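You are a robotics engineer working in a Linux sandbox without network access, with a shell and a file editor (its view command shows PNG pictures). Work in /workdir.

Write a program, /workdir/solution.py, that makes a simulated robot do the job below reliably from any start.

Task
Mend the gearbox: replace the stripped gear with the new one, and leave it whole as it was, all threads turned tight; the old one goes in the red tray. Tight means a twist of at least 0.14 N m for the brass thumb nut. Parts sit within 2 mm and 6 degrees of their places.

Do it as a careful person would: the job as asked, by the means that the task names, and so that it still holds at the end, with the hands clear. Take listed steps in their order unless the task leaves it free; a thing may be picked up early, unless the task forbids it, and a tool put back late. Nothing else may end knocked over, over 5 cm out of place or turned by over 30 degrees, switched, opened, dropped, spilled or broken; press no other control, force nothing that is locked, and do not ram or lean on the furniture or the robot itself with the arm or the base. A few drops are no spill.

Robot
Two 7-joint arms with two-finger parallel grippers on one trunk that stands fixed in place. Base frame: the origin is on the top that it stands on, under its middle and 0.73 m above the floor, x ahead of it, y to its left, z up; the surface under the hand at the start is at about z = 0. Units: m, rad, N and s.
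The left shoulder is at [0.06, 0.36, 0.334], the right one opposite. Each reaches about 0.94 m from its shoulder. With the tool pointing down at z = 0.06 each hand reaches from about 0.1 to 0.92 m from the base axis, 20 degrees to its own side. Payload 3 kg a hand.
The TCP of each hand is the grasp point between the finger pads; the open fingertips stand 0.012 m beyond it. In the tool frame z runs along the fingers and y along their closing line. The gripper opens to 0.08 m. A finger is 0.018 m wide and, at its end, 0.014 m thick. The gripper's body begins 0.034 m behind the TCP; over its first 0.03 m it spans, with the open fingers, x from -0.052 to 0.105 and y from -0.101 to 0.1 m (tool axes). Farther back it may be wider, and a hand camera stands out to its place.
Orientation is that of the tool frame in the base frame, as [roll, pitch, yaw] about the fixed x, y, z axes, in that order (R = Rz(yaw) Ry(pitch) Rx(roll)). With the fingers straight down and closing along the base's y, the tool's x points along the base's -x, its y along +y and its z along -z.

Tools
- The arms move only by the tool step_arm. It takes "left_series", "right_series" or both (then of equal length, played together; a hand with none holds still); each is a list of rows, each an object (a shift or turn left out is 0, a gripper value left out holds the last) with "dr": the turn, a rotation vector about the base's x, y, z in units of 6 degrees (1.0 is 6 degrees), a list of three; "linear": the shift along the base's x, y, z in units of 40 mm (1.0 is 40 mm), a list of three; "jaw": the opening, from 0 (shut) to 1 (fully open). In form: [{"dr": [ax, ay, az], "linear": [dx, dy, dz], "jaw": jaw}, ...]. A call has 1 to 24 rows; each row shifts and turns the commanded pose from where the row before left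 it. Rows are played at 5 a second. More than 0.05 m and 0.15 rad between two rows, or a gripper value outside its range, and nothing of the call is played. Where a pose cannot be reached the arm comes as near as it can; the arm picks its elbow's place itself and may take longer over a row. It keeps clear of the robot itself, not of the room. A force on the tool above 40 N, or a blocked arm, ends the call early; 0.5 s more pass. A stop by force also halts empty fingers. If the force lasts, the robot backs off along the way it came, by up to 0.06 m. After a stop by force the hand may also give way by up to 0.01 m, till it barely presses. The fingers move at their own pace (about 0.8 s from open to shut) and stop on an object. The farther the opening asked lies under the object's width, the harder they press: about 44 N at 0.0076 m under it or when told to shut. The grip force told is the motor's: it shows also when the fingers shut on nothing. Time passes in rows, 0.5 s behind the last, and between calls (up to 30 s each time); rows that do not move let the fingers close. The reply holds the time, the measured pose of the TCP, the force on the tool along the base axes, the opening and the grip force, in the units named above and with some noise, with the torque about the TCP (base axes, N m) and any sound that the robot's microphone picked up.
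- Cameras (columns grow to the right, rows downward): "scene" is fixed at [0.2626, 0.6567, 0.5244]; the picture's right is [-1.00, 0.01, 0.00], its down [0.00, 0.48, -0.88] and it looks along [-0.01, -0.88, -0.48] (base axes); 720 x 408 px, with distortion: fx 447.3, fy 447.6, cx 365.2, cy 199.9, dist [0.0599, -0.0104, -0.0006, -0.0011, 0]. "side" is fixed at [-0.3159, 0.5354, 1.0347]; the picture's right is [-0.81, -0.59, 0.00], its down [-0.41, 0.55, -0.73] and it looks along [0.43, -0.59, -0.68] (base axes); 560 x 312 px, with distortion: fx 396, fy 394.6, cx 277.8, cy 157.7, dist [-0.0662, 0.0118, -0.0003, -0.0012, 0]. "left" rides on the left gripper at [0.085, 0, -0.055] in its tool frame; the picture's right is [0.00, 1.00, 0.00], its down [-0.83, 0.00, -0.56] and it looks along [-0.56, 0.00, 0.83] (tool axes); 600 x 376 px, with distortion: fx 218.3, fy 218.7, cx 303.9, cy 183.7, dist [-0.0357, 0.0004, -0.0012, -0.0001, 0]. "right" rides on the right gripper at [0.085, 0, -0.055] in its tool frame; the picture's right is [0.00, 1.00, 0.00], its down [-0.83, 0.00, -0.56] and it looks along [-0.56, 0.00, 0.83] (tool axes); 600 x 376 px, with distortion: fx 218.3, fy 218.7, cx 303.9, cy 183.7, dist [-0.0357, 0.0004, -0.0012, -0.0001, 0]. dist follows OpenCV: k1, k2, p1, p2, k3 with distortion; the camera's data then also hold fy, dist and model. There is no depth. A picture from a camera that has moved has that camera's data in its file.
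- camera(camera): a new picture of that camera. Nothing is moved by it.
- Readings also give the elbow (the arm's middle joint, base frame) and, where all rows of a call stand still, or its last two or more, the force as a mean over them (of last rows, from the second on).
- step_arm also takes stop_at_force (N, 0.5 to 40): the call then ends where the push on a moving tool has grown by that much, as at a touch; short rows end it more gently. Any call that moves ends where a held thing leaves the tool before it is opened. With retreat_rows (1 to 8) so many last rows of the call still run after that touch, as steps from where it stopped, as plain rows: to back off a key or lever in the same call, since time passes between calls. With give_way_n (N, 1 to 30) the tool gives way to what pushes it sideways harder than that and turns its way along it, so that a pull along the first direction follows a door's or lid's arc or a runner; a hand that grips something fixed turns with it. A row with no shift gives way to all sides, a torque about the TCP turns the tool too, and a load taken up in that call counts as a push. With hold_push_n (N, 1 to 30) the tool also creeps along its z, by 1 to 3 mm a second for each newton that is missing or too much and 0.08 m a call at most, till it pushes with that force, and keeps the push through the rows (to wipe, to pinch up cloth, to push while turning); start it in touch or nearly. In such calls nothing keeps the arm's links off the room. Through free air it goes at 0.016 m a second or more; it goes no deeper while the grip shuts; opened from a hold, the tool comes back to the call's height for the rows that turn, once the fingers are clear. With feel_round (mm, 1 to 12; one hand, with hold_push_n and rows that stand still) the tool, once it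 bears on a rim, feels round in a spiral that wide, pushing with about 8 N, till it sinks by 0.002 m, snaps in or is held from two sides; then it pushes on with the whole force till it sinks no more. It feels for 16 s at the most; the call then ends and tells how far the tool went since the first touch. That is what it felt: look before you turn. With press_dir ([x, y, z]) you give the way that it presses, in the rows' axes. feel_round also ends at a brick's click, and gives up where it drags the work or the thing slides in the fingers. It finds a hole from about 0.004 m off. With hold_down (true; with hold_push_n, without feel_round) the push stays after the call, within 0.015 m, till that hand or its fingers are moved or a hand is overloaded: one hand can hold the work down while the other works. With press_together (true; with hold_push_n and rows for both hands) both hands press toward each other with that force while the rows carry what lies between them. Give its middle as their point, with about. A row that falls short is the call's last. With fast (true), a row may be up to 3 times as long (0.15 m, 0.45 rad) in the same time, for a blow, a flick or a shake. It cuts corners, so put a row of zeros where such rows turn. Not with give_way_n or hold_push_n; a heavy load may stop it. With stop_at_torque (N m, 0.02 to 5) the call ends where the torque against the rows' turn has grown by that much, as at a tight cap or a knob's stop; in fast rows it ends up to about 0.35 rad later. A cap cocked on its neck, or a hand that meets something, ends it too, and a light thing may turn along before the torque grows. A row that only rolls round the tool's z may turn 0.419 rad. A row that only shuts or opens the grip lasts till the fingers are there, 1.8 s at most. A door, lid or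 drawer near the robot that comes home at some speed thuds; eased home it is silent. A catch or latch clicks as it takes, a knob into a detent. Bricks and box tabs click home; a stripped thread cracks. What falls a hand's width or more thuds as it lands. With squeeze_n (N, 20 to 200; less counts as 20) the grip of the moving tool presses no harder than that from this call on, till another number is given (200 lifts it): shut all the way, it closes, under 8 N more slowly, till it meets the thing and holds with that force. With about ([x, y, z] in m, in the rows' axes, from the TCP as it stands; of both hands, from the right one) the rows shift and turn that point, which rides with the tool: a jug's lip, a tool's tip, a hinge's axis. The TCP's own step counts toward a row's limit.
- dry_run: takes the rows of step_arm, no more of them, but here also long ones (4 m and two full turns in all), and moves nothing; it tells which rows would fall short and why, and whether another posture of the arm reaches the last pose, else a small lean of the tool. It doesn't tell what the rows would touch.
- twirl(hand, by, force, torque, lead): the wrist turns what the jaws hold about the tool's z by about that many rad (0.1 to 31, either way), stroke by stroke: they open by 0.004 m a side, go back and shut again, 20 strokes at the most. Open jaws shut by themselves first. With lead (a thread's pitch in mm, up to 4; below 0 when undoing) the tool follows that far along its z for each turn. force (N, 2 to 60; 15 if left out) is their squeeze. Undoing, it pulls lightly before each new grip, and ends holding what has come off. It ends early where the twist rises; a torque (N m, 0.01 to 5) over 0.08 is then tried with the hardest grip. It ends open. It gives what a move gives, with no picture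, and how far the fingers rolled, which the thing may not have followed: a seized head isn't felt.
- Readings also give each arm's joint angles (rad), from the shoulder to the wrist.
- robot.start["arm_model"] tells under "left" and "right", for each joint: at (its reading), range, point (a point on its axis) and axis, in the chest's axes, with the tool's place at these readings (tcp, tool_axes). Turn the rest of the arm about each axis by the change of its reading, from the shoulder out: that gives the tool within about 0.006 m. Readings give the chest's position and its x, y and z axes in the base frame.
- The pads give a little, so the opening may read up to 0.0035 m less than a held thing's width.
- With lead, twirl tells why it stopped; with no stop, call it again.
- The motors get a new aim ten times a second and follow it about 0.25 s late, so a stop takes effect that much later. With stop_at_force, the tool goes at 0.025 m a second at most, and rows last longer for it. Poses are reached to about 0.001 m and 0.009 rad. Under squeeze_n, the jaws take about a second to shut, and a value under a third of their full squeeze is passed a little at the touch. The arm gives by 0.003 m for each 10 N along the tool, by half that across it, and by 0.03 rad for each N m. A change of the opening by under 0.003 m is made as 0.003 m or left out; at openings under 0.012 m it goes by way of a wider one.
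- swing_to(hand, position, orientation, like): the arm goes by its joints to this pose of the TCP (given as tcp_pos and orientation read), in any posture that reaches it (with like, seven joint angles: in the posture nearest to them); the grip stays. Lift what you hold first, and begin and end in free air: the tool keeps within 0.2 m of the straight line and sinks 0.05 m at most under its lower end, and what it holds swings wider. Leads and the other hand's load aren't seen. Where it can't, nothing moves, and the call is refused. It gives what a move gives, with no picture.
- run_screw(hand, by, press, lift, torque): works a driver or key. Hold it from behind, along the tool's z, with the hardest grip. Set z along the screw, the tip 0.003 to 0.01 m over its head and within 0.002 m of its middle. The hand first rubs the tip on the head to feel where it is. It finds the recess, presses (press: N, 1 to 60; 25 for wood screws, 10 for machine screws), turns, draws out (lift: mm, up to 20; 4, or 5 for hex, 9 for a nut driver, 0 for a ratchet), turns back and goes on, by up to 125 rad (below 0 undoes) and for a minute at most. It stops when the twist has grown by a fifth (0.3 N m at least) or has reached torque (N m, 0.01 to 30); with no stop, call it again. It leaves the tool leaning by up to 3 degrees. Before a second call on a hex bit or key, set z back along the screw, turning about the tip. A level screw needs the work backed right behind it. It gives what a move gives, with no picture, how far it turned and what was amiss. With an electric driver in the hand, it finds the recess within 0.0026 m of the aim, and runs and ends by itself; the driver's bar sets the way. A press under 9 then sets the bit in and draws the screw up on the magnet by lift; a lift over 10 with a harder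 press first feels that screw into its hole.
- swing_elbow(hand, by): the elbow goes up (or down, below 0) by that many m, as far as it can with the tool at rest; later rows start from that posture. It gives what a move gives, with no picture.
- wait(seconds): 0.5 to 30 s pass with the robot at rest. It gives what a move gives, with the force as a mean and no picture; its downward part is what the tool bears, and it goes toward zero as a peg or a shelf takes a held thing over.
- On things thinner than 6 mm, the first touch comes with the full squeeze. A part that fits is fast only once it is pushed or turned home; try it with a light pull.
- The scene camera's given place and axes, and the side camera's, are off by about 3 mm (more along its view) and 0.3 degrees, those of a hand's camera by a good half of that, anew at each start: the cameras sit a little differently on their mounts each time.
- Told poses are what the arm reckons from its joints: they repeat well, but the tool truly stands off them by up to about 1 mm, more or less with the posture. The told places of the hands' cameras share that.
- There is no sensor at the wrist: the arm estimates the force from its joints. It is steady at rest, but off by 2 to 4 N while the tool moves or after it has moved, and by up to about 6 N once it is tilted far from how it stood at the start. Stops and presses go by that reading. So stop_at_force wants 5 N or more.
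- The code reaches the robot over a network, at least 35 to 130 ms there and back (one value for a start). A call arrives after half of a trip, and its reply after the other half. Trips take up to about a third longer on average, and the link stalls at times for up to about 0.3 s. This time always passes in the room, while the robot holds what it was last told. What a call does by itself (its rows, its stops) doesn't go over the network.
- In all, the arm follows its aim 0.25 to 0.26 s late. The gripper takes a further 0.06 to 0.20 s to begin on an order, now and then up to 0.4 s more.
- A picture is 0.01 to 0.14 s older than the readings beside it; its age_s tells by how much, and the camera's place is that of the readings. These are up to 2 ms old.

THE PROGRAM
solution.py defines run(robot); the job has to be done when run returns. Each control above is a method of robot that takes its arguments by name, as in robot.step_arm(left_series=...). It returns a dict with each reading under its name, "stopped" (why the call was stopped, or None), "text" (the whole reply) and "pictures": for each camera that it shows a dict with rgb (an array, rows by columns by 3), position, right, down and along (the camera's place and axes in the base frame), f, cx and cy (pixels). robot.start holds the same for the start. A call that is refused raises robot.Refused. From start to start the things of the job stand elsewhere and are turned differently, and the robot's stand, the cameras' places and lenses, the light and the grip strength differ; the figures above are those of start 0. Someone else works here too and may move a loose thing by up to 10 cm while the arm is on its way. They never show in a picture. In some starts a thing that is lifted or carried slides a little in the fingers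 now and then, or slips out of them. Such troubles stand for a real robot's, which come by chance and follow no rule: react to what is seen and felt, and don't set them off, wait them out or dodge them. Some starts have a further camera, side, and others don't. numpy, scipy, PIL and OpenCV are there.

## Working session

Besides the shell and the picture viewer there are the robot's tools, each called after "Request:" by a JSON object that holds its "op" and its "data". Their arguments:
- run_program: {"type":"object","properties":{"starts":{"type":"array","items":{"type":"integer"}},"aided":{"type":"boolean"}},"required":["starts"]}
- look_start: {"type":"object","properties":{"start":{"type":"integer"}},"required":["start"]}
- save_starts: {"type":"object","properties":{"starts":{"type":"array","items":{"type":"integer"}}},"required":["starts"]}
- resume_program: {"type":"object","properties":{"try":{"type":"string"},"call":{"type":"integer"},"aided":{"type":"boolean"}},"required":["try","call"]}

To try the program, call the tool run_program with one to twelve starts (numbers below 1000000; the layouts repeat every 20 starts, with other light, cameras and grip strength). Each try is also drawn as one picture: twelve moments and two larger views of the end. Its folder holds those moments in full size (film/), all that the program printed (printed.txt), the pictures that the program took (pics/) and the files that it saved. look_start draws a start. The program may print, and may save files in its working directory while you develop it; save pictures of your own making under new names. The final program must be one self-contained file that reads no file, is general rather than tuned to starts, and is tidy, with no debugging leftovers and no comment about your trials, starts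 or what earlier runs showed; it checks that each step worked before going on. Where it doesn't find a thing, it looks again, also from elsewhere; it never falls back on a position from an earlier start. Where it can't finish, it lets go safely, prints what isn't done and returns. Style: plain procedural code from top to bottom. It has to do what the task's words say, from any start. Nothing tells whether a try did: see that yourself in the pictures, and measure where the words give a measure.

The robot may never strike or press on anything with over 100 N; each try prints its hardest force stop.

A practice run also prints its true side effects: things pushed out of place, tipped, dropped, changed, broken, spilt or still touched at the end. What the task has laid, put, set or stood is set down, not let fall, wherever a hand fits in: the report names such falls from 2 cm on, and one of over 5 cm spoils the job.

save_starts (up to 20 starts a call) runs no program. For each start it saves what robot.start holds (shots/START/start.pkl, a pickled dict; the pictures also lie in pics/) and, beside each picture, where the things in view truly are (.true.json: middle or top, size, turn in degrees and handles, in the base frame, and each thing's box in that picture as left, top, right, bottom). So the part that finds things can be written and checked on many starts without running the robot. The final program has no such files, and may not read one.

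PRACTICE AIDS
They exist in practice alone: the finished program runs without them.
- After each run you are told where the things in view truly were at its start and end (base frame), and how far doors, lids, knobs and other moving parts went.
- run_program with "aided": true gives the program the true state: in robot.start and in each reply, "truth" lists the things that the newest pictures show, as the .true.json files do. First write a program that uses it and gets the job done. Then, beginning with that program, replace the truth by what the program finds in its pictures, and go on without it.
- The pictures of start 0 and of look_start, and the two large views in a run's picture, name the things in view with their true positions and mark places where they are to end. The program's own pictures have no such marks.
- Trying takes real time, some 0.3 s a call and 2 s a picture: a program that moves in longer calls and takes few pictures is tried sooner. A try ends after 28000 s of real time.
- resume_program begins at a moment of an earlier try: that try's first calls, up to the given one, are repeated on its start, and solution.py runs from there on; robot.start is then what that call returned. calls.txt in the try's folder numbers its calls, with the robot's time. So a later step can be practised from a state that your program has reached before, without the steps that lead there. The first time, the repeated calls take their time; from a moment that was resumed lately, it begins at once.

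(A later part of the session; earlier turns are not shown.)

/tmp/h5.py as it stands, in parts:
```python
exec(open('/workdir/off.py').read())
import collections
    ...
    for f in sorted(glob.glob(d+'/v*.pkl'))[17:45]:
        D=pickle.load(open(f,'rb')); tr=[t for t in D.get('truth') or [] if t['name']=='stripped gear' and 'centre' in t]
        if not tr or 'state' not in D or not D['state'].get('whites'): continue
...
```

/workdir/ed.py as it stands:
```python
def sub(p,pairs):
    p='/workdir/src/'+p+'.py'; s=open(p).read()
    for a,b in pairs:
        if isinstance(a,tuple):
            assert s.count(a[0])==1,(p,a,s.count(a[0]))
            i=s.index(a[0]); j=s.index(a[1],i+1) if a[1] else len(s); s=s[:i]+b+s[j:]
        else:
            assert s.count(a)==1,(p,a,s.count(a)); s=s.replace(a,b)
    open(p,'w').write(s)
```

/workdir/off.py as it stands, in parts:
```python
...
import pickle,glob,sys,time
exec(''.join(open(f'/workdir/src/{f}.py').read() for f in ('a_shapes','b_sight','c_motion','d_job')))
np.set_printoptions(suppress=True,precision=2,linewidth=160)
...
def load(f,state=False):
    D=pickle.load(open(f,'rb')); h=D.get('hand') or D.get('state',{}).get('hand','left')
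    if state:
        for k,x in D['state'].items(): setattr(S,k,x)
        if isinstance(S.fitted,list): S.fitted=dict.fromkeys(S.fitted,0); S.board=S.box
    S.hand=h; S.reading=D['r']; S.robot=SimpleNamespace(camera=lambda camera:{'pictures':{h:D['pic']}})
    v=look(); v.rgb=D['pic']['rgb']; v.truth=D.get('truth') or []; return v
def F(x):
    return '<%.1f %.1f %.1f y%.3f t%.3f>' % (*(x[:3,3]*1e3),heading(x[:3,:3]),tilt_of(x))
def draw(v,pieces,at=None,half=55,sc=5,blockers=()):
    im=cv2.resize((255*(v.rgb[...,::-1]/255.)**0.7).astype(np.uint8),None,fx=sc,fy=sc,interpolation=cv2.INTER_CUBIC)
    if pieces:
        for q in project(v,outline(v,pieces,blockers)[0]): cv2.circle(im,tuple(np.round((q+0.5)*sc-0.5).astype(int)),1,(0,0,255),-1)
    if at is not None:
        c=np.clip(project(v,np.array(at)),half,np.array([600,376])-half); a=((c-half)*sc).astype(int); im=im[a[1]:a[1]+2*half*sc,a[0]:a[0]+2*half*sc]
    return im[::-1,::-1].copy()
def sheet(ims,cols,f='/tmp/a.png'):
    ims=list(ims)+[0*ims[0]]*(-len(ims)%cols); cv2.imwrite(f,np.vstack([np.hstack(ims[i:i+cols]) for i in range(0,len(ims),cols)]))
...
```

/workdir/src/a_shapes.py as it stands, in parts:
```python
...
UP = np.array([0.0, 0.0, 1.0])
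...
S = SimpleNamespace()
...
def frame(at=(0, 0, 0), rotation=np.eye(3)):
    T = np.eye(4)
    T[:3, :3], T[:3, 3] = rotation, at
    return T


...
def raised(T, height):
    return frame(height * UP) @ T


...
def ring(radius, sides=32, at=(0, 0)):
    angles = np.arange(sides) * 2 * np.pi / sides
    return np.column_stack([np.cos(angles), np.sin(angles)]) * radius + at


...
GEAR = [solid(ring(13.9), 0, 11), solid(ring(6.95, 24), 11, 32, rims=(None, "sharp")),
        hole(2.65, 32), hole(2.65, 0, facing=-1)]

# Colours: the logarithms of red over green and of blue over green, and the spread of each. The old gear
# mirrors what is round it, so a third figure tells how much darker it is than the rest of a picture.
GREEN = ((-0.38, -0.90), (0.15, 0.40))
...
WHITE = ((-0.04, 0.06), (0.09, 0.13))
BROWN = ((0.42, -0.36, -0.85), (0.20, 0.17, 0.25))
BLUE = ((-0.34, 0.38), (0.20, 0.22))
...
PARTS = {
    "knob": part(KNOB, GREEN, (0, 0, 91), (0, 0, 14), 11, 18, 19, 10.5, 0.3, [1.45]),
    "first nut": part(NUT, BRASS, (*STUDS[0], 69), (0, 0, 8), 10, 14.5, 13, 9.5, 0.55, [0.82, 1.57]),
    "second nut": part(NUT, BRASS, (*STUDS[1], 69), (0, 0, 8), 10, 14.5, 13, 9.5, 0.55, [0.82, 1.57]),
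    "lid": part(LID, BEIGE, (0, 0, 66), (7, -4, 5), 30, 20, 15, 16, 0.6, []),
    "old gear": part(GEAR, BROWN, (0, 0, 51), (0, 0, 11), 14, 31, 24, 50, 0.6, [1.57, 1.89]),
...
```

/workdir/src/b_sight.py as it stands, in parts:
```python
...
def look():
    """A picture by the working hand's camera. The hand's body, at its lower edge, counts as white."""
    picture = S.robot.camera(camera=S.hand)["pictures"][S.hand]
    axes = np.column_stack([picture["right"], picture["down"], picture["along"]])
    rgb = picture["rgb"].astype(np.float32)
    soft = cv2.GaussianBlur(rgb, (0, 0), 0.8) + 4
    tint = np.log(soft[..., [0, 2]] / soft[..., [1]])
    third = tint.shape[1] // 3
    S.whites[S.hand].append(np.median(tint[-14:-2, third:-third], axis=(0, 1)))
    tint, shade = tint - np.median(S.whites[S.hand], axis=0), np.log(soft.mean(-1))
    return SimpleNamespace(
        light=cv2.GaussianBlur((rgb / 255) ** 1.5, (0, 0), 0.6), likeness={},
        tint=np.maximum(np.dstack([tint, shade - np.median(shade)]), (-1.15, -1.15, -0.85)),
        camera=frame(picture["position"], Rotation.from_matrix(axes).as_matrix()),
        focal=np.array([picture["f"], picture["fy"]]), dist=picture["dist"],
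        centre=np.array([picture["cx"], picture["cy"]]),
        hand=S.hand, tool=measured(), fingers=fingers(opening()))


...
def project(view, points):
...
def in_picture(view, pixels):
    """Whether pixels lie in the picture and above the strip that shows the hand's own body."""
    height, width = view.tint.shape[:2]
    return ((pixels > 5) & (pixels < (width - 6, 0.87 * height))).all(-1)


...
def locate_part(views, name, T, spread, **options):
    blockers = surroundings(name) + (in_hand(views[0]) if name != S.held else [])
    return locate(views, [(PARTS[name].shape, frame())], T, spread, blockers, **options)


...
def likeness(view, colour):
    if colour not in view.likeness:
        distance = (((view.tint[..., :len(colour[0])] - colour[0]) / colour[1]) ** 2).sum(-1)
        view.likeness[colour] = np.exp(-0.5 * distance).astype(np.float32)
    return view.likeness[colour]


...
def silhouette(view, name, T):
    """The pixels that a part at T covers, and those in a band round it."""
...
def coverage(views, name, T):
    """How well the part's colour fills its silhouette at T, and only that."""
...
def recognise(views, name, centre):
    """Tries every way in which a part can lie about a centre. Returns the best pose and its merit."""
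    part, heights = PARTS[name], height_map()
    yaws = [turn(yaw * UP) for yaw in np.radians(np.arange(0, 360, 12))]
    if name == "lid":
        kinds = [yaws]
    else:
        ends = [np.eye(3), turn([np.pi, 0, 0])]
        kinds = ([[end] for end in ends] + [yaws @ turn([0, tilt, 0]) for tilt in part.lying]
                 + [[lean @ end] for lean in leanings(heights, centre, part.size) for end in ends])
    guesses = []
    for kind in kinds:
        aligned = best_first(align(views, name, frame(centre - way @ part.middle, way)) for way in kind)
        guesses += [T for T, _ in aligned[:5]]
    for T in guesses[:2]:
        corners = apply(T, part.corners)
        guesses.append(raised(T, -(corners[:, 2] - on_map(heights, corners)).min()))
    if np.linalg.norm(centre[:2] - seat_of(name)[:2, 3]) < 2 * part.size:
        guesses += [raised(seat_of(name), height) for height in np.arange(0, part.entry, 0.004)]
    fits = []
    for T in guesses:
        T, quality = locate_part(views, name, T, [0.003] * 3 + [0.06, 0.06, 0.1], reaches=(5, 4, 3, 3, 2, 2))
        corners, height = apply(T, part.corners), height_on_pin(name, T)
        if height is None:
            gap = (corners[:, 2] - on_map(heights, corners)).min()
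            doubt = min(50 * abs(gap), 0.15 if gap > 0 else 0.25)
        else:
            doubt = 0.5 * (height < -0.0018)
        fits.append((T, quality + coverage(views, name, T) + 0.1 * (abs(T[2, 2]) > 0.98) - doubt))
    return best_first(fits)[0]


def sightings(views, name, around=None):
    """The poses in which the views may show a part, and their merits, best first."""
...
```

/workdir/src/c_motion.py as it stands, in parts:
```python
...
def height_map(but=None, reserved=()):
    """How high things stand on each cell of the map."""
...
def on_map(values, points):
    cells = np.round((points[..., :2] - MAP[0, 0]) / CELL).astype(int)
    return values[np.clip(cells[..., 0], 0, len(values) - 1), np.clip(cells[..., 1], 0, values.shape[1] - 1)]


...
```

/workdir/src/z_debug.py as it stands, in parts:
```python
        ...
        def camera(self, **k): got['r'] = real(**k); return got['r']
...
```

View /tmp/a.png

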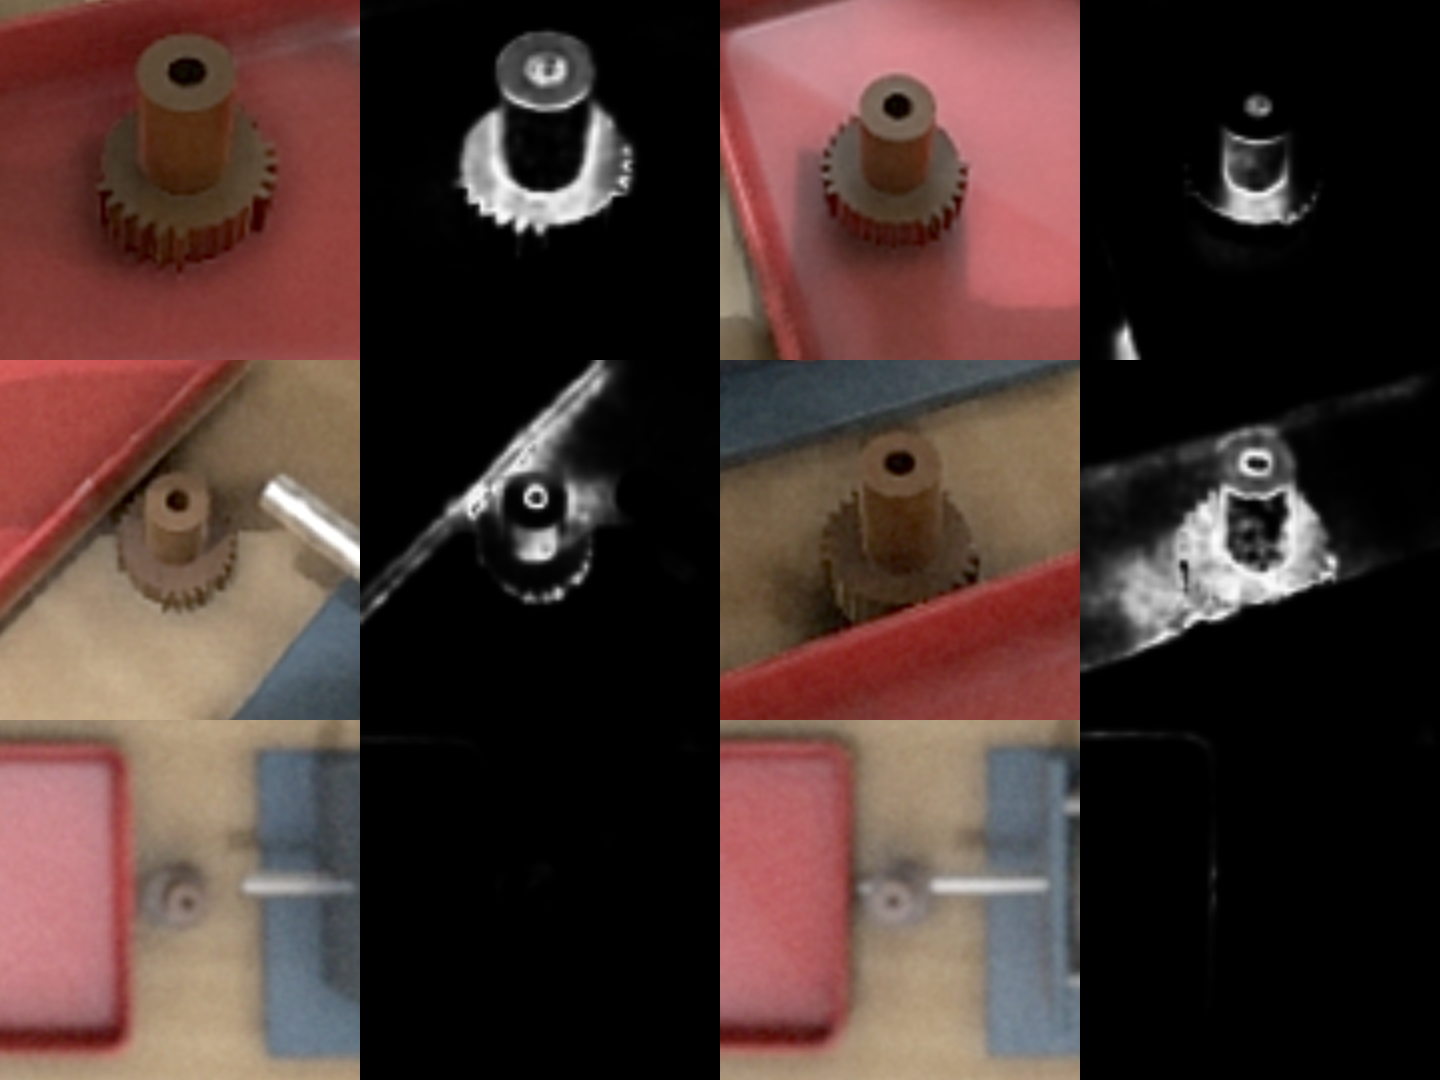

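```bash
cd /workdir; cat > /tmp/h7.py <<'E'
exec(open('/workdir/off.py').read())
import re
for run,t0 in (('047_start50',376.4),('047_start52',None),('047_start60',406.6),('047_start63',372.9)):
    txt=open(f'runs/{run}/printed.txt').read()
    after=txt[txt.index('TOSSED'):]
    ns=[int(x) for x in re.findall(r'look (\d+) <',after)]
    Tt=None
    for n in ns:
        D=pickle.load(open(f'runs/{run}/v{n:03d}.pkl','rb'))
        for t in D['truth']:
            if t['name']=='stripped gear' and 'centre' in t: Tt=t
        if Tt: break
    print(run,ns[0],ns[-1],Tt and {k:Tt[k] for k in Tt if k in('centre','yaw','tilt','size')})
E
python3 /tmp/h7.py; cat /tmp/h5.py
```

```text
047_start50 27 72 {'centre': [0.113, 0.05, 0.016], 'size': [0.027, 0.027, 0.032], 'yaw': -118.0, 'tilt': 0}
047_start52 27 70 {'centre': [0.24, 0.157, 0.102], 'size': [0.027, 0.027, 0.032], 'yaw': -166.0, 'tilt': 81}
047_start60 31 65 {'centre': [0.262, 0.082, 0.025], 'size': [0.027, 0.027, 0.032], 'yaw': -38.0, 'tilt': 0}
047_start63 27 88 {'centre': [0.263, 0.185, 0.029], 'size': [0.027, 0.027, 0.032], 'yaw': -115.0, 'tilt': 0}
exec(open('/workdir/off.py').read())
import collections
G=collections.defaultdict(list); ex=collections.defaultdict(list)
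for d in sorted(glob.glob('/workdir/runs/02[4-9]_start*')+glob.glob('/workdir/runs/03[48]_start*')):
    for f in sorted(glob.glob(d+'/v*.pkl'))[17:45]:
        D=pickle.load(open(f,'rb')); tr=[t for t in D.get('truth') or [] if t['name']=='stripped gear' and 'centre' in t]
        if not tr or 'state' not in D or not D['state'].get('whites'): continue
        c=np.array(tr[0]['centre']); 
        if np.linalg.norm(c-D['pic']['position'])>0.25: continue
        try: v=load(f,True)
        except Exception as e: continue
        tilt=tr[0].get('tilt') or 0
        if not in_picture(v,project(v,c)): continue
        where='held' if S.held=='old gear' else 'case' if 0.06<c[2]<0.07 else 'tray' if S.tray is not None and np.linalg.norm(c[:2]-S.tray[:2,3])<0.06 else 'other'
        if where=='case' and 'lid' in S.fitted: continue
        if tilt>15: print('tilted',f[-22:],c,tilt,where); continue
        T=frame(c-0.016*UP); mask,band=silhouette(v,'old gear',T); mask=cv2.erode(mask,np.ones((3,3),np.uint8))
        if not mask.any(): continue
        lum=np.log(v.rgb.astype(float).mean(-1)+4); white=np.median(lum[-14:-2,200:400]); ref=np.median(lum)
        G[where].append([*np.median(v.tint[mask>0],0),np.median(lum[mask>0])-ref,*np.median(v.tint[band>0],0),np.median(lum[band>0])-ref]); ex[where].append((f,c))
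for k,a in G.items():
    print(k,len(a)); print(np.percentile(a,[5,50,95],axis=0))
ims=[]
for k in ex:
    for f,c in ex[k][::max(1,len(ex[k])//6)][:6]:
        v=load(f,True); im=draw(v,[],at=c,half=42,sc=3); cv2.putText(im,k,(5,22),0,0.7,(0,255,255),2); ims.append(im)
sheet(ims,6)
```

```bash
cd /workdir; cat > /tmp/h8.py <<'E'
exec(open('/workdir/off.py').read())
import re
cases={'047_start50':(0.113,0.05,0.0),'047_start60':(0.262,0.082,0.009),'047_start63':(0.263,0.185,0.013)}
ims=[]
for run,p in cases.items():
    txt=open(f'runs/{run}/printed.txt').read()
    ns=[int(x) for x in re.findall(r'look (\d+) <',txt[txt.index('TOSSED'):])][:22]
    k=0
    for n in ns:
        v=load(f'runs/{run}/v{n:03d}.pkl',True); T=frame(p); c=T[:3,3]+0.011*UP
        if not in_picture(v,project(v,c)): continue
        mask,band=silhouette(v,'old gear',T); mask=cv2.erode(mask,np.ones((3,3),np.uint8))
        lum=np.log(v.rgb.astype(float).mean(-1)+4)
        ch=np.dstack([v.tint[...,:2],lum-np.median(lum)])
        Tf,q=locate_part([v],'old gear',T,[0.002]*3+[0.03]*3)
        print(run[-2:],n,v.hand[0],'d %.2f'%np.linalg.norm(c-v.camera[:3,3]),'in',np.median(ch[mask>0],0),'sd',ch[mask>0].std(0),'out',np.median(ch[band>0],0),'q %.2f'%q)
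        if k<8: ims.append(draw(v,[],c,half=36,sc=3)); k+=1
    ims+= [0*ims[0]]*(8-k)
sheet(ims,8)
E
python3 /tmp/h8.py
```

```text
50 27 r d 0.31 in [ 0.22 -0.15 -0.72] sd [0.12 0.21 0.67] out [ 0.15 -0.09  0.14] q 0.75
50 28 r d 0.28 in [ 0.27 -0.23 -0.9 ] sd [0.1  0.2  0.57] out [ 0.15 -0.08 -0.1 ] q 0.94
50 29 l d 0.43 in [ 0.1   0.02 -0.29] sd [0.12 0.17 0.67] out [ 0.1  -0.01  0.09] q 0.77
50 30 l d 0.46 in [ 0.17 -0.05 -0.52] sd [0.13 0.21 0.64] out [ 0.11 -0.03  0.09] q 0.74
50 31 l d 0.46 in [ 0.17 -0.06 -0.59] sd [0.12 0.2  0.63] out [ 0.11 -0.03  0.09] q 0.72
50 32 l d 0.51 in [ 0.22 -0.15 -0.77] sd [0.13 0.22 0.63] out [ 0.13 -0.06  0.14] q 0.82
50 33 l d 0.16 in [ 0.36 -0.51 -0.61] sd [0.06 0.12 0.3 ] out [ 0.24 -0.29 -0.29] q 0.70
50 34 l d 0.19 in [ 0.31 -0.38 -0.98] sd [0.09 0.18 0.43] out [ 0.22 -0.23 -0.63] q 0.72
50 35 l d 0.43 in [ 0.18 -0.1  -0.52] sd [0.1  0.16 0.55] out [ 0.13 -0.06 -0.02] q 0.83
50 36 l d 0.42 in [ 0.08  0.02 -0.28] sd [0.11 0.15 0.64] out [ 0.11 -0.03  0.03] q 0.75
50 37 l d 0.16 in [ 0.35 -0.51 -0.62] sd [0.06 0.11 0.29] out [ 0.24 -0.28 -0.3 ] q 0.72
50 38 l d 0.19 in [ 0.3  -0.34 -0.96] sd [0.09 0.19 0.42] out [ 0.22 -0.23 -0.64] q 0.74
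50 39 l d 0.40 in [ 0.03  0.08 -0.  ] sd [0.09 0.1  0.6 ] out [ 0.09 -0.    0.06] q 0.80
50 40 l d 0.44 in [ 0.12 -0.01 -0.29] sd [0.11 0.18 0.6 ] out [ 0.11 -0.02  0.12] q 0.78
50 42 l d 0.30 in [ 0.33 -0.33 -1.1 ] sd [0.11 0.18 0.58] out [ 0.13 -0.07  0.09] q 0.92
50 43 l d 0.43 in [ 0.11 -0.   -0.29] sd [0.12 0.16 0.67] out [ 0.1  -0.02  0.08] q 0.76
50 44 l d 0.46 in [ 0.17 -0.06 -0.51] sd [0.12 0.19 0.63] out [ 0.11 -0.04  0.09] q 0.72
50 45 l d 0.15 in [ 0.35 -0.5  -0.6 ] sd [0.05 0.11 0.3 ] out [ 0.23 -0.27 -0.28] q 0.73
50 46 l d 0.19 in [ 0.32 -0.36 -0.97] sd [0.09 0.18 0.42] out [ 0.22 -0.25 -0.65] q 0.70
50 47 l d 0.46 in [ 0.16 -0.06 -0.45] sd [0.11 0.19 0.62] out [ 0.11 -0.04  0.09] q 0.75
50 48 l d 0.51 in [ 0.22 -0.13 -0.82] sd [0.14 0.22 0.66] out [ 0.13 -0.07  0.14] q 0.76
60 31 r d 0.21 in [ 0.23 -0.19 -0.43] sd [0.07 0.1  0.36] out [ 0.11 -0.14 -0.2 ] q 0.74
60 32 r d 0.17 in [ 0.35 -0.34 -1.15] sd [0.26 0.21 0.46] out [ 0.17 -0.19 -0.63] q 0.59
60 33 l d 0.39 in [ 0.06  0.04 -0.04] sd [0.06 0.03 0.33] out [ 0.07 -0.07  0.06] q 0.63
60 34 l d 0.43 in [ 0.1  -0.05 -0.54] sd [0.15 0.17 0.44] out [ 0.17 -0.08 -0.87] q 0.00
60 35 l d 0.43 in [ 0.1  -0.03 -0.51] sd [0.15 0.16 0.42] out [ 0.16 -0.11 -0.83] q 0.00
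60 36 l d 0.49 in [-0.1   0.12 -0.7 ] sd [0.17 0.13 0.44] out [-0.    0.05 -0.57] q 0.00
60 37 l d 0.37 in [ 0.09  0.   -0.11] sd [0.03 0.04 0.21] out [ 0.09 -0.1   0.08] q 0.52
60 38 l d 0.37 in [0.04 0.07 0.08] sd [0.02 0.02 0.22] out [ 0.08 -0.07  0.05] q 0.49
60 40 l d 0.25 in [ 0.33 -0.44 -0.51] sd [0.08 0.15 0.3 ] out [ 0.14 -0.22  0.22] q 0.66
60 41 l d 0.39 in [ 0.13 -0.06 -0.31] sd [0.05 0.05 0.19] out [ 0.09 -0.09  0.04] q 0.86
60 42 l d 0.43 in [ 0.19 -0.13 -0.42] sd [0.1  0.14 0.31] out [ 0.09  0.06 -0.32] q 0.00
60 44 l d 0.31 in [ 0.14 -0.08 -1.16] sd [0.18 0.14 0.46] out [ 0.01 -0.   -0.77] q 0.00
60 45 l d 0.39 in [ 0.06  0.02 -0.02] sd [0.05 0.04 0.32] out [ 0.09 -0.08  0.03] q 0.66
60 46 l d 0.43 in [ 0.13 -0.08 -0.58] sd [0.16 0.17 0.52] out [ 0.18 -0.12 -0.88] q 0.00
60 47 l d 0.43 in [ 0.09 -0.05 -0.58] sd [0.16 0.17 0.54] out [ 0.18 -0.14 -0.88] q 0.00
60 48 l d 0.49 in [-0.09  0.12 -0.68] sd [0.16 0.13 0.48] out [ 0.    0.04 -0.55] q 0.00
60 49 l d 0.37 in [ 0.09 -0.   -0.14] sd [0.04 0.04 0.22] out [ 0.09 -0.1   0.08] q 0.52
60 50 l d 0.37 in [0.04 0.08 0.06] sd [0.02 0.02 0.23] out [ 0.08 -0.08  0.05] q 0.39
60 51 l d 0.39 in [ 0.14 -0.07 -0.32] sd [0.04 0.05 0.18] out [ 0.08 -0.1   0.05] q 0.89
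60 52 l d 0.43 in [ 0.19 -0.15 -0.38] sd [0.11 0.14 0.33] out [ 0.09  0.03 -0.32] q 0.00
63 27 r d 0.14 in [ 0.57 -0.35 -0.99] sd [0.31 0.21 0.4 ] out [ 1.    0.   -0.71] q 0.72
63 28 r d 0.18 in [ 0.39 -0.15 -0.67] sd [0.33 0.19 0.55] out [0.62 0.15 0.37] q 0.69
63 29 l d 0.43 in [ 0.43 -0.35 -0.86] sd [0.22 0.2  0.5 ] out [ 0.91 -0.02 -0.35] q 0.93
63 30 l d 0.49 in [ 0.52 -0.32 -0.99] sd [0.31 0.19 0.58] out [ 0.91 -0.03 -0.26] q 0.91
63 31 r d 0.14 in [ 0.56 -0.4  -0.99] sd [0.28 0.21 0.42] out [ 0.98  0.01 -0.69] q 0.67
63 32 r d 0.18 in [ 0.36 -0.11 -0.61] sd [0.35 0.22 0.56] out [0.58 0.15 0.27] q 0.68
63 33 l d 0.49 in [ 0.56 -0.36 -0.9 ] sd [0.3  0.18 0.54] out [ 0.94 -0.02 -0.15] q 0.92
63 34 l d 0.56 in [ 0.57 -0.3  -0.85] sd [0.34 0.17 0.6 ] out [ 0.93 -0.03 -0.1 ] q 1.00
63 35 r d 0.14 in [ 0.55 -0.35 -0.98] sd [0.29 0.21 0.43] out [ 1.02  0.   -0.73] q 0.77
63 36 r d 0.18 in [ 0.39 -0.13 -0.64] sd [0.33 0.18 0.55] out [0.6  0.15 0.3 ] q 0.80
63 37 r d 0.15 in [ 0.61 -0.39 -0.99] sd [0.28 0.21 0.39] out [ 1.01  0.01 -0.66] q 0.68
63 38 r d 0.17 in [ 0.37 -0.1  -0.67] sd [0.32 0.21 0.61] out [0.58 0.16 0.34] q 0.73
63 39 l d 0.37 in [0.1  0.05 0.13] sd [0.07 0.02 0.44] out [0.52 0.14 0.12] q 0.78
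63 40 l d 0.39 in [ 0.21 -0.03 -0.19] sd [0.21 0.14 0.6 ] out [ 0.85  0.07 -0.17] q 0.90
63 41 l d 0.43 in [ 0.4  -0.26 -0.81] sd [0.2  0.2  0.48] out [ 0.91 -0.02 -0.26] q 0.84
63 42 l d 0.49 in [ 0.52 -0.34 -0.97] sd [0.26 0.17 0.52] out [ 0.91 -0.05 -0.27] q 0.87
63 43 r d 0.14 in [ 0.59 -0.37 -1.01] sd [0.31 0.22 0.41] out [ 1.02  0.01 -0.69] q 0.67
63 44 r d 0.18 in [ 0.38 -0.12 -0.61] sd [0.34 0.21 0.55] out [0.6  0.15 0.27] q 0.69
63 45 r d 0.35 in [-0.03 -0.01 -0.92] sd [0.02 0.03 0.46] out [-0.03 -0.01 -0.71] q 0.00
63 47 l d 0.43 in [ 0.44 -0.35 -0.81] sd [0.24 0.16 0.48] out [ 0.93 -0.03 -0.35] q 0.88
63 48 l d 0.49 in [ 0.48 -0.3  -0.82] sd [0.24 0.17 0.56] out [ 0.93 -0.04 -0.25] q 0.84
```

View /tmp/a.png

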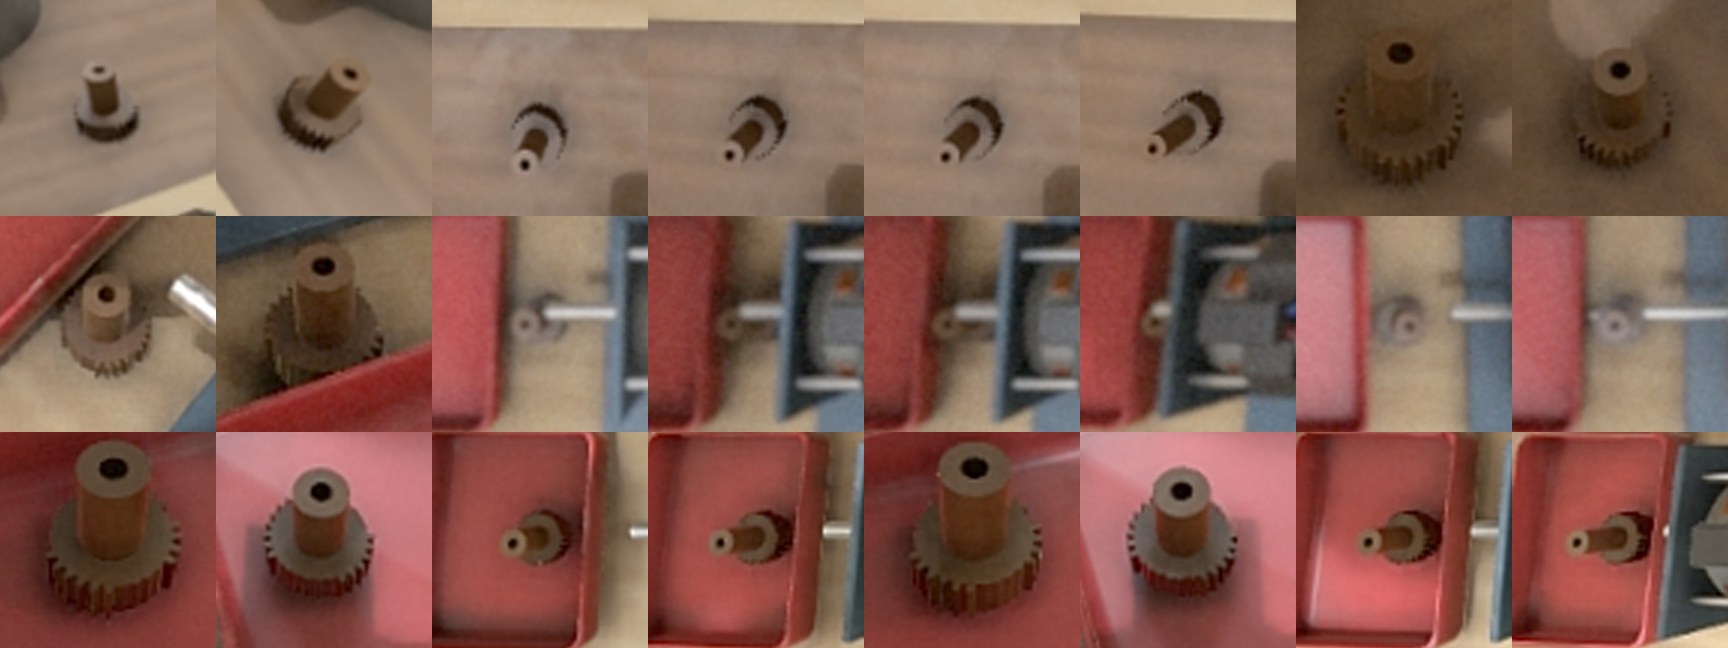

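```bash
cd /workdir; cp -r src bak/src_047; cat > /tmp/e1.py <<'E'
exec(open('/workdir/ed.py').read())
sub('b_sight',[
("""    tint, shade = tint - np.median(S.whites[S.hand], axis=0), np.log(soft.mean(-1))
""","""    tint = tint - np.median(S.whites[S.hand], axis=0)
    shade = np.log(soft[..., 2] / (cv2.medianBlur(rgb[..., 2].astype(np.uint8), 101) + 4.0))
"""),
("""np.dstack([tint, shade - np.median(shade)]), (-1.15, -1.15, -0.85))""","""np.dstack([tint, shade]), (-1.15, -1.15, -0.5))"""),
])
sub('a_shapes',[("BROWN = ((0.42, -0.36, -0.85), (0.20, 0.17, 0.25))","BROWN = ((0.42, -0.35, -0.50), (0.25, 0.30, 0.22))")])
E
python3 /tmp/e1.py; cat > /tmp/h9.py <<'E'
exec(open('/workdir/off.py').read())
import re
if len(sys.argv)>1: PARTS['old gear'].colour=eval(sys.argv[1])
cases={'047_start50':((0.113,0.05,0.0),[(27,28,1),(29,30,0),(31,32,0),(33,34,1),(35,36,0),(39,40,0)]),'047_start60':((0.262,0.082,0.009),[(31,32,1),(33,34,0),(37,38,0),(41,42,0)]),'047_start63':((0.263,0.185,0.013),[(27,28,1),(29,30,0),(31,32,1),(33,34,0),(39,40,0)]),'047_start52':((0.24,0.157,0.09),[(27,28,1),(29,30,0)])}
ims=[]
for run,(p,pairs) in cases.items():
    for a,b,close in pairs:
        vs=[load(f'runs/{run}/v{n:03d}.pkl',True) for n in (a,b)]
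        around=vs[0].tool[:3,3]*(1,1,0) if close else None
        fits=sightings(vs,'old gear',around)
        print(run[-2:],a,b,'close' if close else 'far  ',' '.join('%s%.2f'%('*' if np.linalg.norm(T[:2,3]-p[:2])<0.02 else '',m) for T,m in fits),F(fits[0][0]) if fits else '')
        if close:
          for v in vs:
            at=np.array(p)+0.011*UP; ims.append(draw(v,[(GEAR,fits[0][0])] if fits else [],at,half=45,sc=2))
            L=likeness(v,PARTS['old gear'].colour); c=np.clip(project(v,np.array(at)),45,np.array([600,376])-45).astype(int)
            l=cv2.resize((255*L[c[1]-45:c[1]+45,c[0]-45:c[0]+45]).astype(np.uint8),None,fx=2,fy=2)[::-1,::-1]
            ims.append(np.dstack([l]*3))
sheet(ims,8)
E
python3 /tmp/h9.py
```

```text
50 27 28 close 0.68 0.58 0.58 0.30 <362.4 22.3 40.8 y-1.822 t3.087>
50 29 30 far   1.26 *1.19 0.74 0.70 0.61 <78.8 -0.7 -0.1 y0.001 t0.002>
50 31 32 far   *1.47 0.92 0.92 0.70 0.53 <112.8 51.4 0.1 y0.002 t0.013>
50 33 34 close *1.11 0.83 0.80 0.79 0.54 <113.1 51.0 0.6 y-0.014 t0.124>
50 35 36 far   *1.31 1.04 0.93 0.90 0.86 <111.5 51.6 -0.6 y0.002 t0.024>
50 39 40 far   0.86 0.84 0.80 0.80 0.76 <370.4 -156.7 8.6 y0.001 t0.014>
60 31 32 close *0.89 0.76 0.74 0.71 <267.1 86.5 20.0 y-0.003 t0.053>
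60 33 34 far   1.07 0.78 0.77 0.71 0.63 <89.9 -28.0 31.7 y-1.486 t3.098>
60 37 38 far   1.03 0.90 0.88 0.87 0.86 <89.0 -17.9 31.6 y-2.181 t3.065>
60 41 42 far   0.91 0.88 0.79 0.76 0.73 <356.0 -115.2 25.7 y1.320 t1.894>
63 27 28 close *1.22 0.58 0.54 0.47 0.45 <261.8 185.9 13.5 y0.004 t0.039>
63 29 30 far   *1.41 0.95 0.87 0.68 0.62 <262.2 186.4 11.5 y0.007 t0.017>
63 31 32 close *1.13 0.59 0.52 0.49 0.45 <260.8 184.8 13.3 y0.007 t0.030>
63 33 34 far   *1.44 0.99 0.89 0.76 0.72 <262.4 186.3 11.9 y0.004 t0.006>
63 39 40 far   0.95 0.89 0.88 0.79 0.65 <78.2 -32.2 -1.7 y-0.003 t0.009>
52 27 28 close *1.12 0.85 0.75 0.54 0.33 <248.9 144.0 101.1 y2.104 t1.469>
52 29 30 far   *1.07 0.99 0.77 0.74 0.56 <248.1 142.4 101.2 y2.067 t1.885>
```

View /tmp/a.png

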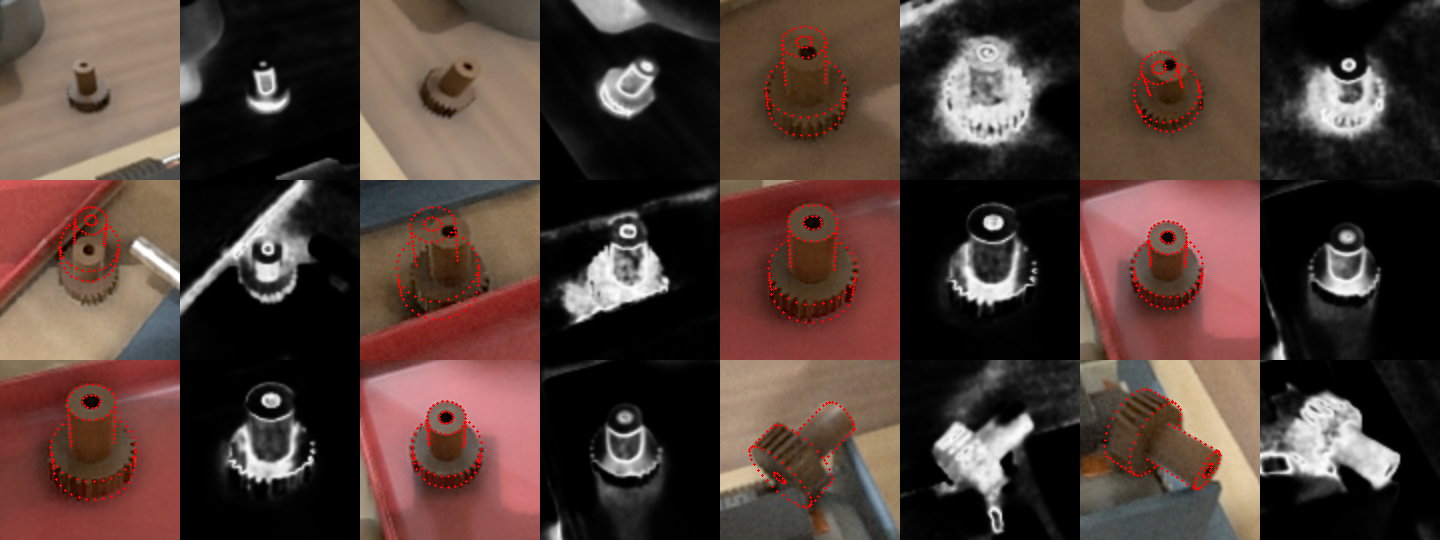

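```bash
cd /workdir; for c in "((0.45,-0.35,-0.5),(0.4,0.3,0.22))" "((0.5,-0.35,-0.5),(0.4,0.4,0.3))" "((0.45,-0.4,-0.5),(0.35,0.3,0.35))"; do (sed 's#/tmp/a.png#/tmp/zz.png#' /tmp/h9.py | sed 's/^sheet.*//' > /tmp/h9b.py; python3 /tmp/h9b.py "$c" | cut -c1-60 > "/tmp/o_$(echo $c | md5sum | cut -c1-4).txt"; echo "$c $(echo $c | md5sum | cut -c1-4)") & sleep 0.5; done; wait; paste /tmp/o_*.txt | expand -t 62; ls /tmp/o_*.txt; nproc
```

```text
((0.45,-0.4,-0.5),(0.35,0.3,0.35)) af18
((0.5,-0.35,-0.5),(0.4,0.4,0.3)) a8d4
((0.45,-0.35,-0.5),(0.4,0.3,0.22)) 9d95
50 27 28 close 0.76 0.68 0.59 0.58 0.55 <251.7 -53.6 49.2 y-  50 27 28 close 0.72 0.55 0.54 0.48 0.40 <356.2 21.2 28.7 y-0  50 27 28 close 0.72 0.60 0.57 0.55 0.26 <356.2 21.2 28.7 y-0
50 29 30 far   1.27 *1.24 0.92 0.80 0.74 <78.8 -0.7 -0.1 y0.  50 29 30 far   *1.23 0.81 0.77 0.70 0.70 <112.3 52.5 -0.4 y-  50 29 30 far   *1.14 0.80 0.76 0.70 0.63 <112.3 52.5 -0.4 y-
50 31 32 far   *1.50 1.13 0.89 0.79 0.57 <112.8 51.4 0.1 y0.  50 31 32 far   *1.51 1.00 0.95 0.91 0.90 <112.8 51.4 0.1 y0.  50 31 32 far   *1.34 0.71 0.70 0.55 0.54 <114.3 50.0 2.2 y0.
50 33 34 close *1.10 0.85 0.81 0.79 0.68 <113.1 51.0 0.6 y-0  50 33 34 close *1.10 0.91 0.79 0.67 0.66 <113.1 51.0 0.6 y-0  50 33 34 close *1.06 0.77 0.67 0.61 <113.1 51.0 0.6 y-0.014 
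50 35 36 far   *1.38 0.91 0.87 0.85 0.82 <111.7 51.6 -0.3 y0  50 35 36 far   *1.37 0.90 0.87 0.84 0.69 <111.7 51.6 -0.3 y0  50 35 36 far   *1.27 0.92 0.84 0.72 0.68 <111.7 51.6 -0.3 y0
50 39 40 far   0.85 0.84 0.80 0.76 0.75 <367.4 -163.2 8.0 y-  50 39 40 far   0.84 0.77 0.77 0.72 0.69 <367.4 -163.2 8.0 y-  50 39 40 far   0.91 0.82 0.80 0.79 0.74 <5.4 -61.6 33.8 y-2.
60 31 32 close *0.90 0.76 0.74 0.71 0.55 <267.1 86.5 20.0 y-  60 31 32 close *0.91 0.75 0.75 0.72 0.62 <267.1 86.5 20.0 y-  60 31 32 close *0.87 0.71 0.70 <263.7 87.8 21.5 y-0.006 t0.0
60 33 34 far   0.79 0.79 0.77 0.73 0.71 <176.1 -450.2 8.9 y0  60 33 34 far   0.79 0.77 0.77 0.76 0.74 <359.1 -239.9 40.4 y  60 33 34 far   0.80 0.79 0.73 0.72 0.69 <363.8 -248.9 11.2 y
60 37 38 far   0.90 0.88 0.85 0.81 0.80 <361.6 -227.8 9.6 y0  60 37 38 far   0.89 0.88 0.87 0.82 0.80 <361.7 -132.2 9.1 y-  60 37 38 far   0.86 0.84 0.84 0.78 0.78 <358.1 -120.1 40.9 y
60 41 42 far   0.88 0.84 0.82 0.81 0.80 <351.0 -61.9 41.1 y2  60 41 42 far   0.91 0.84 0.80 0.79 0.78 <351.6 -66.3 41.3 y1  60 41 42 far   0.89 0.87 0.81 0.78 0.75 <351.0 -61.9 41.1 y2
63 27 28 close *1.27 0.74 0.59 0.56 0.50 <261.7 185.8 13.5 y  63 27 28 close *1.32 0.61 0.58 0.56 0.51 <261.7 185.8 13.5 y  63 27 28 close *1.34 0.66 0.51 <261.8 185.9 13.5 y0.004 t0.0
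63 29 30 far   *1.34 0.96 0.95 0.87 0.81 <262.7 184.6 14.8 y  63 29 30 far   *1.46 0.97 0.88 0.78 0.66 <262.0 188.1 10.0 y  63 29 30 far   *1.51 *1.38 0.74 0.69 0.68 <262.0 187.5 10.4 
63 31 32 close *1.05 0.55 0.54 0.51 0.50 <262.5 183.5 8.4 y-  63 31 32 close *1.05 0.65 0.56 0.54 0.51 <262.5 183.5 8.4 y-  63 31 32 close *1.26 0.59 0.55 0.53 <260.9 185.0 13.3 y0.001
63 33 34 far   *1.34 0.98 0.93 0.85 0.75 <261.4 191.9 6.7 y0  63 33 34 far   *1.56 1.17 1.05 0.81 0.64 <261.9 189.2 9.4 y0  63 33 34 far   *1.39 1.25 *1.20 0.99 0.64 <261.4 191.9 6.7 y
63 39 40 far   0.97 0.95 0.90 0.73 0.54 <330.9 173.7 32.4 y0  63 39 40 far   0.97 0.96 0.90 0.78 0.60 <331.0 174.3 32.4 y-  63 39 40 far   0.96 0.95 0.89 0.74 0.61 <331.2 175.1 31.9 y-
52 27 28 close *1.12 0.89 0.77 0.57 0.24 <248.9 144.0 101.1   52 27 28 close *1.12 0.87 0.78 0.53 0.24 <248.9 144.0 101.1   52 27 28 close *1.11 0.83 0.69 0.52 0.36 <248.9 144.0 101.1 
52 29 30 far   *1.05 1.01 *1.01 0.81 0.72 <248.1 142.4 101.2  52 29 30 far   *1.06 *1.00 0.86 0.81 0.78 <248.1 142.4 101.2  52 29 30 far   *1.12 0.82 0.79 *0.76 0.66 <246.0 144.9 107.5
/tmp/o_9d95.txt
/tmp/o_a8d4.txt
/tmp/o_af18.txt
2
```

```bash
cd /workdir; cat > /tmp/e2.py <<'E'
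exec(open('/workdir/ed.py').read())
sub('a_shapes',[("BROWN = ((0.42, -0.35, -0.50), (0.25, 0.30, 0.22))","BROWN = ((0.45, -0.38, -0.50), (0.35, 0.30, 0.32))"),
("""# Colours: the logarithms of red over green and of blue over green, and the spread of each. The old gear
# mirrors what is round it, so a third figure tells how much darker it is than the rest of a picture.""",
"""# Colours: the logarithms of red over green and of blue over green, and the spread of each. The old gear
# mirrors what is round it, so a third figure tells how much darker than that it is.""")])
sub('b_sight',[
('''    """Tries every way in which a part can lie about a centre. Returns the best pose and its merit."""
    part, heights = PARTS[name], height_map()
''','''    """Tries every way in which a part can lie about a centre. Returns the best pose and its merit.

    Colour is a poor guide to the old gear, so its outline counts for more.
    """
    part, heights, weight = PARTS[name], height_map(), 1.4 if name == "old gear" else 1
'''),
("""        fits.append((T, quality + coverage(views, name, T) + 0.1 * (abs(T[2, 2]) > 0.98) - doubt))""",
"""        fits.append((T, weight * quality + coverage(views, name, T) + 0.1 * (abs(T[2, 2]) > 0.98) - doubt))"""),
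])
E
python3 /tmp/e2.py; python3 /tmp/h9.py | cut -c1-110; cat /tmp/h4.py; ls runs | tail -22
```

```text
50 27 28 close 0.85 0.71 0.63 0.60 0.31 <356.2 21.2 28.7 y-0.000 t1.465>
50 29 30 far   *1.44 1.04 1.02 0.85 0.82 <112.3 52.5 -0.4 y-0.010 t0.032>
50 31 32 far   *1.75 1.09 1.00 0.97 0.80 <112.8 51.4 0.1 y0.002 t0.013>
50 33 34 close *1.24 1.02 0.86 0.76 0.73 <113.1 51.0 0.6 y-0.014 t0.124>
50 35 36 far   *1.61 1.02 0.96 0.92 0.79 <111.7 51.6 -0.3 y0.003 t0.023>
50 39 40 far   1.02 0.96 0.94 0.91 0.87 <315.0 151.4 28.5 y-2.967 t3.136>
60 31 32 close *1.18 0.90 0.89 0.84 <261.2 78.8 12.5 y-0.001 t0.208>
60 33 34 far   0.93 0.90 0.87 0.85 0.85 <366.9 -256.0 12.1 y-0.001 t0.054>
60 37 38 far   1.02 1.00 0.97 0.96 0.92 <359.5 -244.1 24.5 y1.464 t1.882>
60 41 42 far   1.04 1.01 0.95 0.92 0.92 <351.0 -61.9 41.1 y2.677 t3.139>
63 27 28 close *1.63 0.73 0.71 0.63 0.63 <261.8 185.9 13.5 y0.004 t0.039>
63 29 30 far   *1.70 1.35 1.03 0.85 0.75 <262.9 183.7 16.3 y0.000 t0.028>
63 31 32 close *1.51 0.75 0.64 0.60 0.59 <260.8 184.8 13.3 y0.007 t0.030>
63 33 34 far   *1.71 1.50 1.46 1.30 0.94 <261.4 191.9 6.7 y0.002 t0.030>
63 39 40 far   1.13 1.10 1.09 0.87 0.80 <331.2 175.1 31.9 y-0.006 t0.053>
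52 27 28 close *1.38 0.99 0.85 0.65 0.28 <248.9 144.0 101.1 y2.104 t1.469>
52 29 30 far   *1.36 1.07 0.86 0.82 0.81 <248.1 142.4 101.2 y2.067 t1.885>
exec(open('/workdir/off.py').read())
ims=[]; name='old gear'
for a,b in ((9,10),(19,20),(29,30)):
    vs=[load('/workdir/runs/045_start318/v%03d.pkl'%n,True) for n in (a,b)]
    seat=seat_of(name); T,m=recognise(vs,name,apply(seat,PARTS[name].middle))
    T2,q=locate_part(vs,name,seat,[0.003]*3+[0.06,0.06,0.1],reaches=(5,4,3,3,2,2))
    print(F(T),round(m,2),'| seat',F(T2),'q',round(q,2),'cov',round(coverage(vs,name,T2),2))
    for v in vs:
        mask,band=silhouette(v,name,T2); print('   tint',np.percentile(v.tint[mask>0],[25,50,75],axis=0).round(2).tolist(),'like',np.median(likeness(v,BROWN)[mask>0]).round(2),np.median(likeness(v,BROWN)[band>0]).round(2))
        if a==9:
            ims.append(draw(v,[],at=apply(seat,0.015*UP),half=45,sc=4)); ims.append(draw(v,[(GEAR,T2)],at=apply(seat,0.015*UP),half=45,sc=4,blockers=surroundings(name)))
sheet(ims,4)
037_start303
037_start305
037_start307
037_start314
037_start315
037_start316
037_start317
037_start318
037_start319
038_start318
039_start318
040_start318
041_start318
042_start301
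043_start301
044_start318
045_start318
046_start318
047_start50
047_start52
047_start60
047_start63
```

```bash
cd /workdir; cat > /tmp/e3.py <<'E'
exec(open('/workdir/ed.py').read())
sub('b_sight',[
("""        guesses.append(raised(T, -(corners[:, 2] - on_map(heights, corners)).min()))
""","""        gap = (corners[:, 2] - on_map(heights, corners)).min()
        guesses += [frame([x, y, -gap]) @ T for x, y in [(0, 0), *ring(0.004, 4)]]
"""),
])
E
python3 /tmp/e3.py; (python3 /tmp/h9.py | cut -c1-110 | grep close) & python3 /tmp/h4.py 2>&1 | grep -v tint; wait; cat /tmp/h3.py
```

```text
<251.7 -53.0 50.8 y-0.010 t0.027> 1.77 | seat <251.7 -53.0 50.8 y-0.010 t0.027> q 0.72 cov 0.66
<251.9 -52.7 50.8 y-0.013 t0.025> 1.76 | seat <252.0 -52.7 50.7 y-0.012 t0.024> q 0.71 cov 0.66
<253.0 -52.5 50.8 y0.006 t0.015> 1.79 | seat <253.0 -52.5 50.8 y0.006 t0.015> q 0.74 cov 0.66
50 27 28 close 0.85 0.71 0.63 0.60 0.35 <356.2 21.2 28.7 y-0.000 t1.465>
50 33 34 close *1.63 1.02 0.93 0.89 0.73 <111.2 50.4 -0.0 y0.006 t0.046>
60 31 32 close *1.18 0.90 0.89 0.84 <261.2 78.8 12.5 y-0.001 t0.208>
63 27 28 close *1.63 0.79 0.73 0.64 0.63 <261.8 185.9 13.5 y0.004 t0.039>
63 31 32 close *1.51 0.81 0.64 0.63 0.59 <260.8 184.8 13.3 y0.007 t0.030>
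52 27 28 close *1.38 1.03 0.85 0.65 0.36 <248.9 144.0 101.1 y2.104 t1.469>
# every close inspection in the logged runs: recogniser with and without the leaning poses, against the truth
exec(open('/workdir/off.py').read())
import re
part_i=int(sys.argv[1]); jobs=[]
for d in sorted(glob.glob('/workdir/runs/03[458]_start*')):
    L=open(d+'/printed.txt').read().split('\n')
    for i,l in enumerate(L):
        m=re.search(r'inspect ([a-z ]+) \[(.*)\]',l)
        if not m: continue
        ns=[]
        for x in L[i+1:]:
            if 'inspect ->' in x: break
            if (k:=re.search(r' look (\d+)',x)): ns.append(int(k.group(1)))
        if len(ns)>=2: jobs.append((d,m.group(1),np.array(eval(m.group(2)))*1e-3,ns[-2:]))
real=leanings
for d,name,at,ns in jobs[part_i::2]:
    vs=[load(d+'/v%03d.pkl'%n,True) for n in ns]
    if name=='lid': continue
    cs=blobs(vs,name,at); H=height_map()
    if not any(real(H,c,PARTS[name].size) for c in cs): continue
    res=[]
    for leanings in (lambda *a:[],real):
        f=sightings(vs,name,at); res.append(f[0] if f else None)
    if res[0] is None or res[1] is None: continue
    mid=apply(res[1][0],PARTS[name].middle)
    tr=[t.get('tilt') or 0 for v in vs for t in v.truth if t['name']==TN[name] and np.linalg.norm(np.array(t['centre'])-mid)<0.015]
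    changed=abs(res[0][1]-res[1][1])>1e-6
    print('CHANGED' if changed else 'same',d[-11:],name,ns,'true',tr[:1],*['t%d m%.2f'%(np.degrees(tilt_of(T)),m) for T,m in res],flush=True)
```

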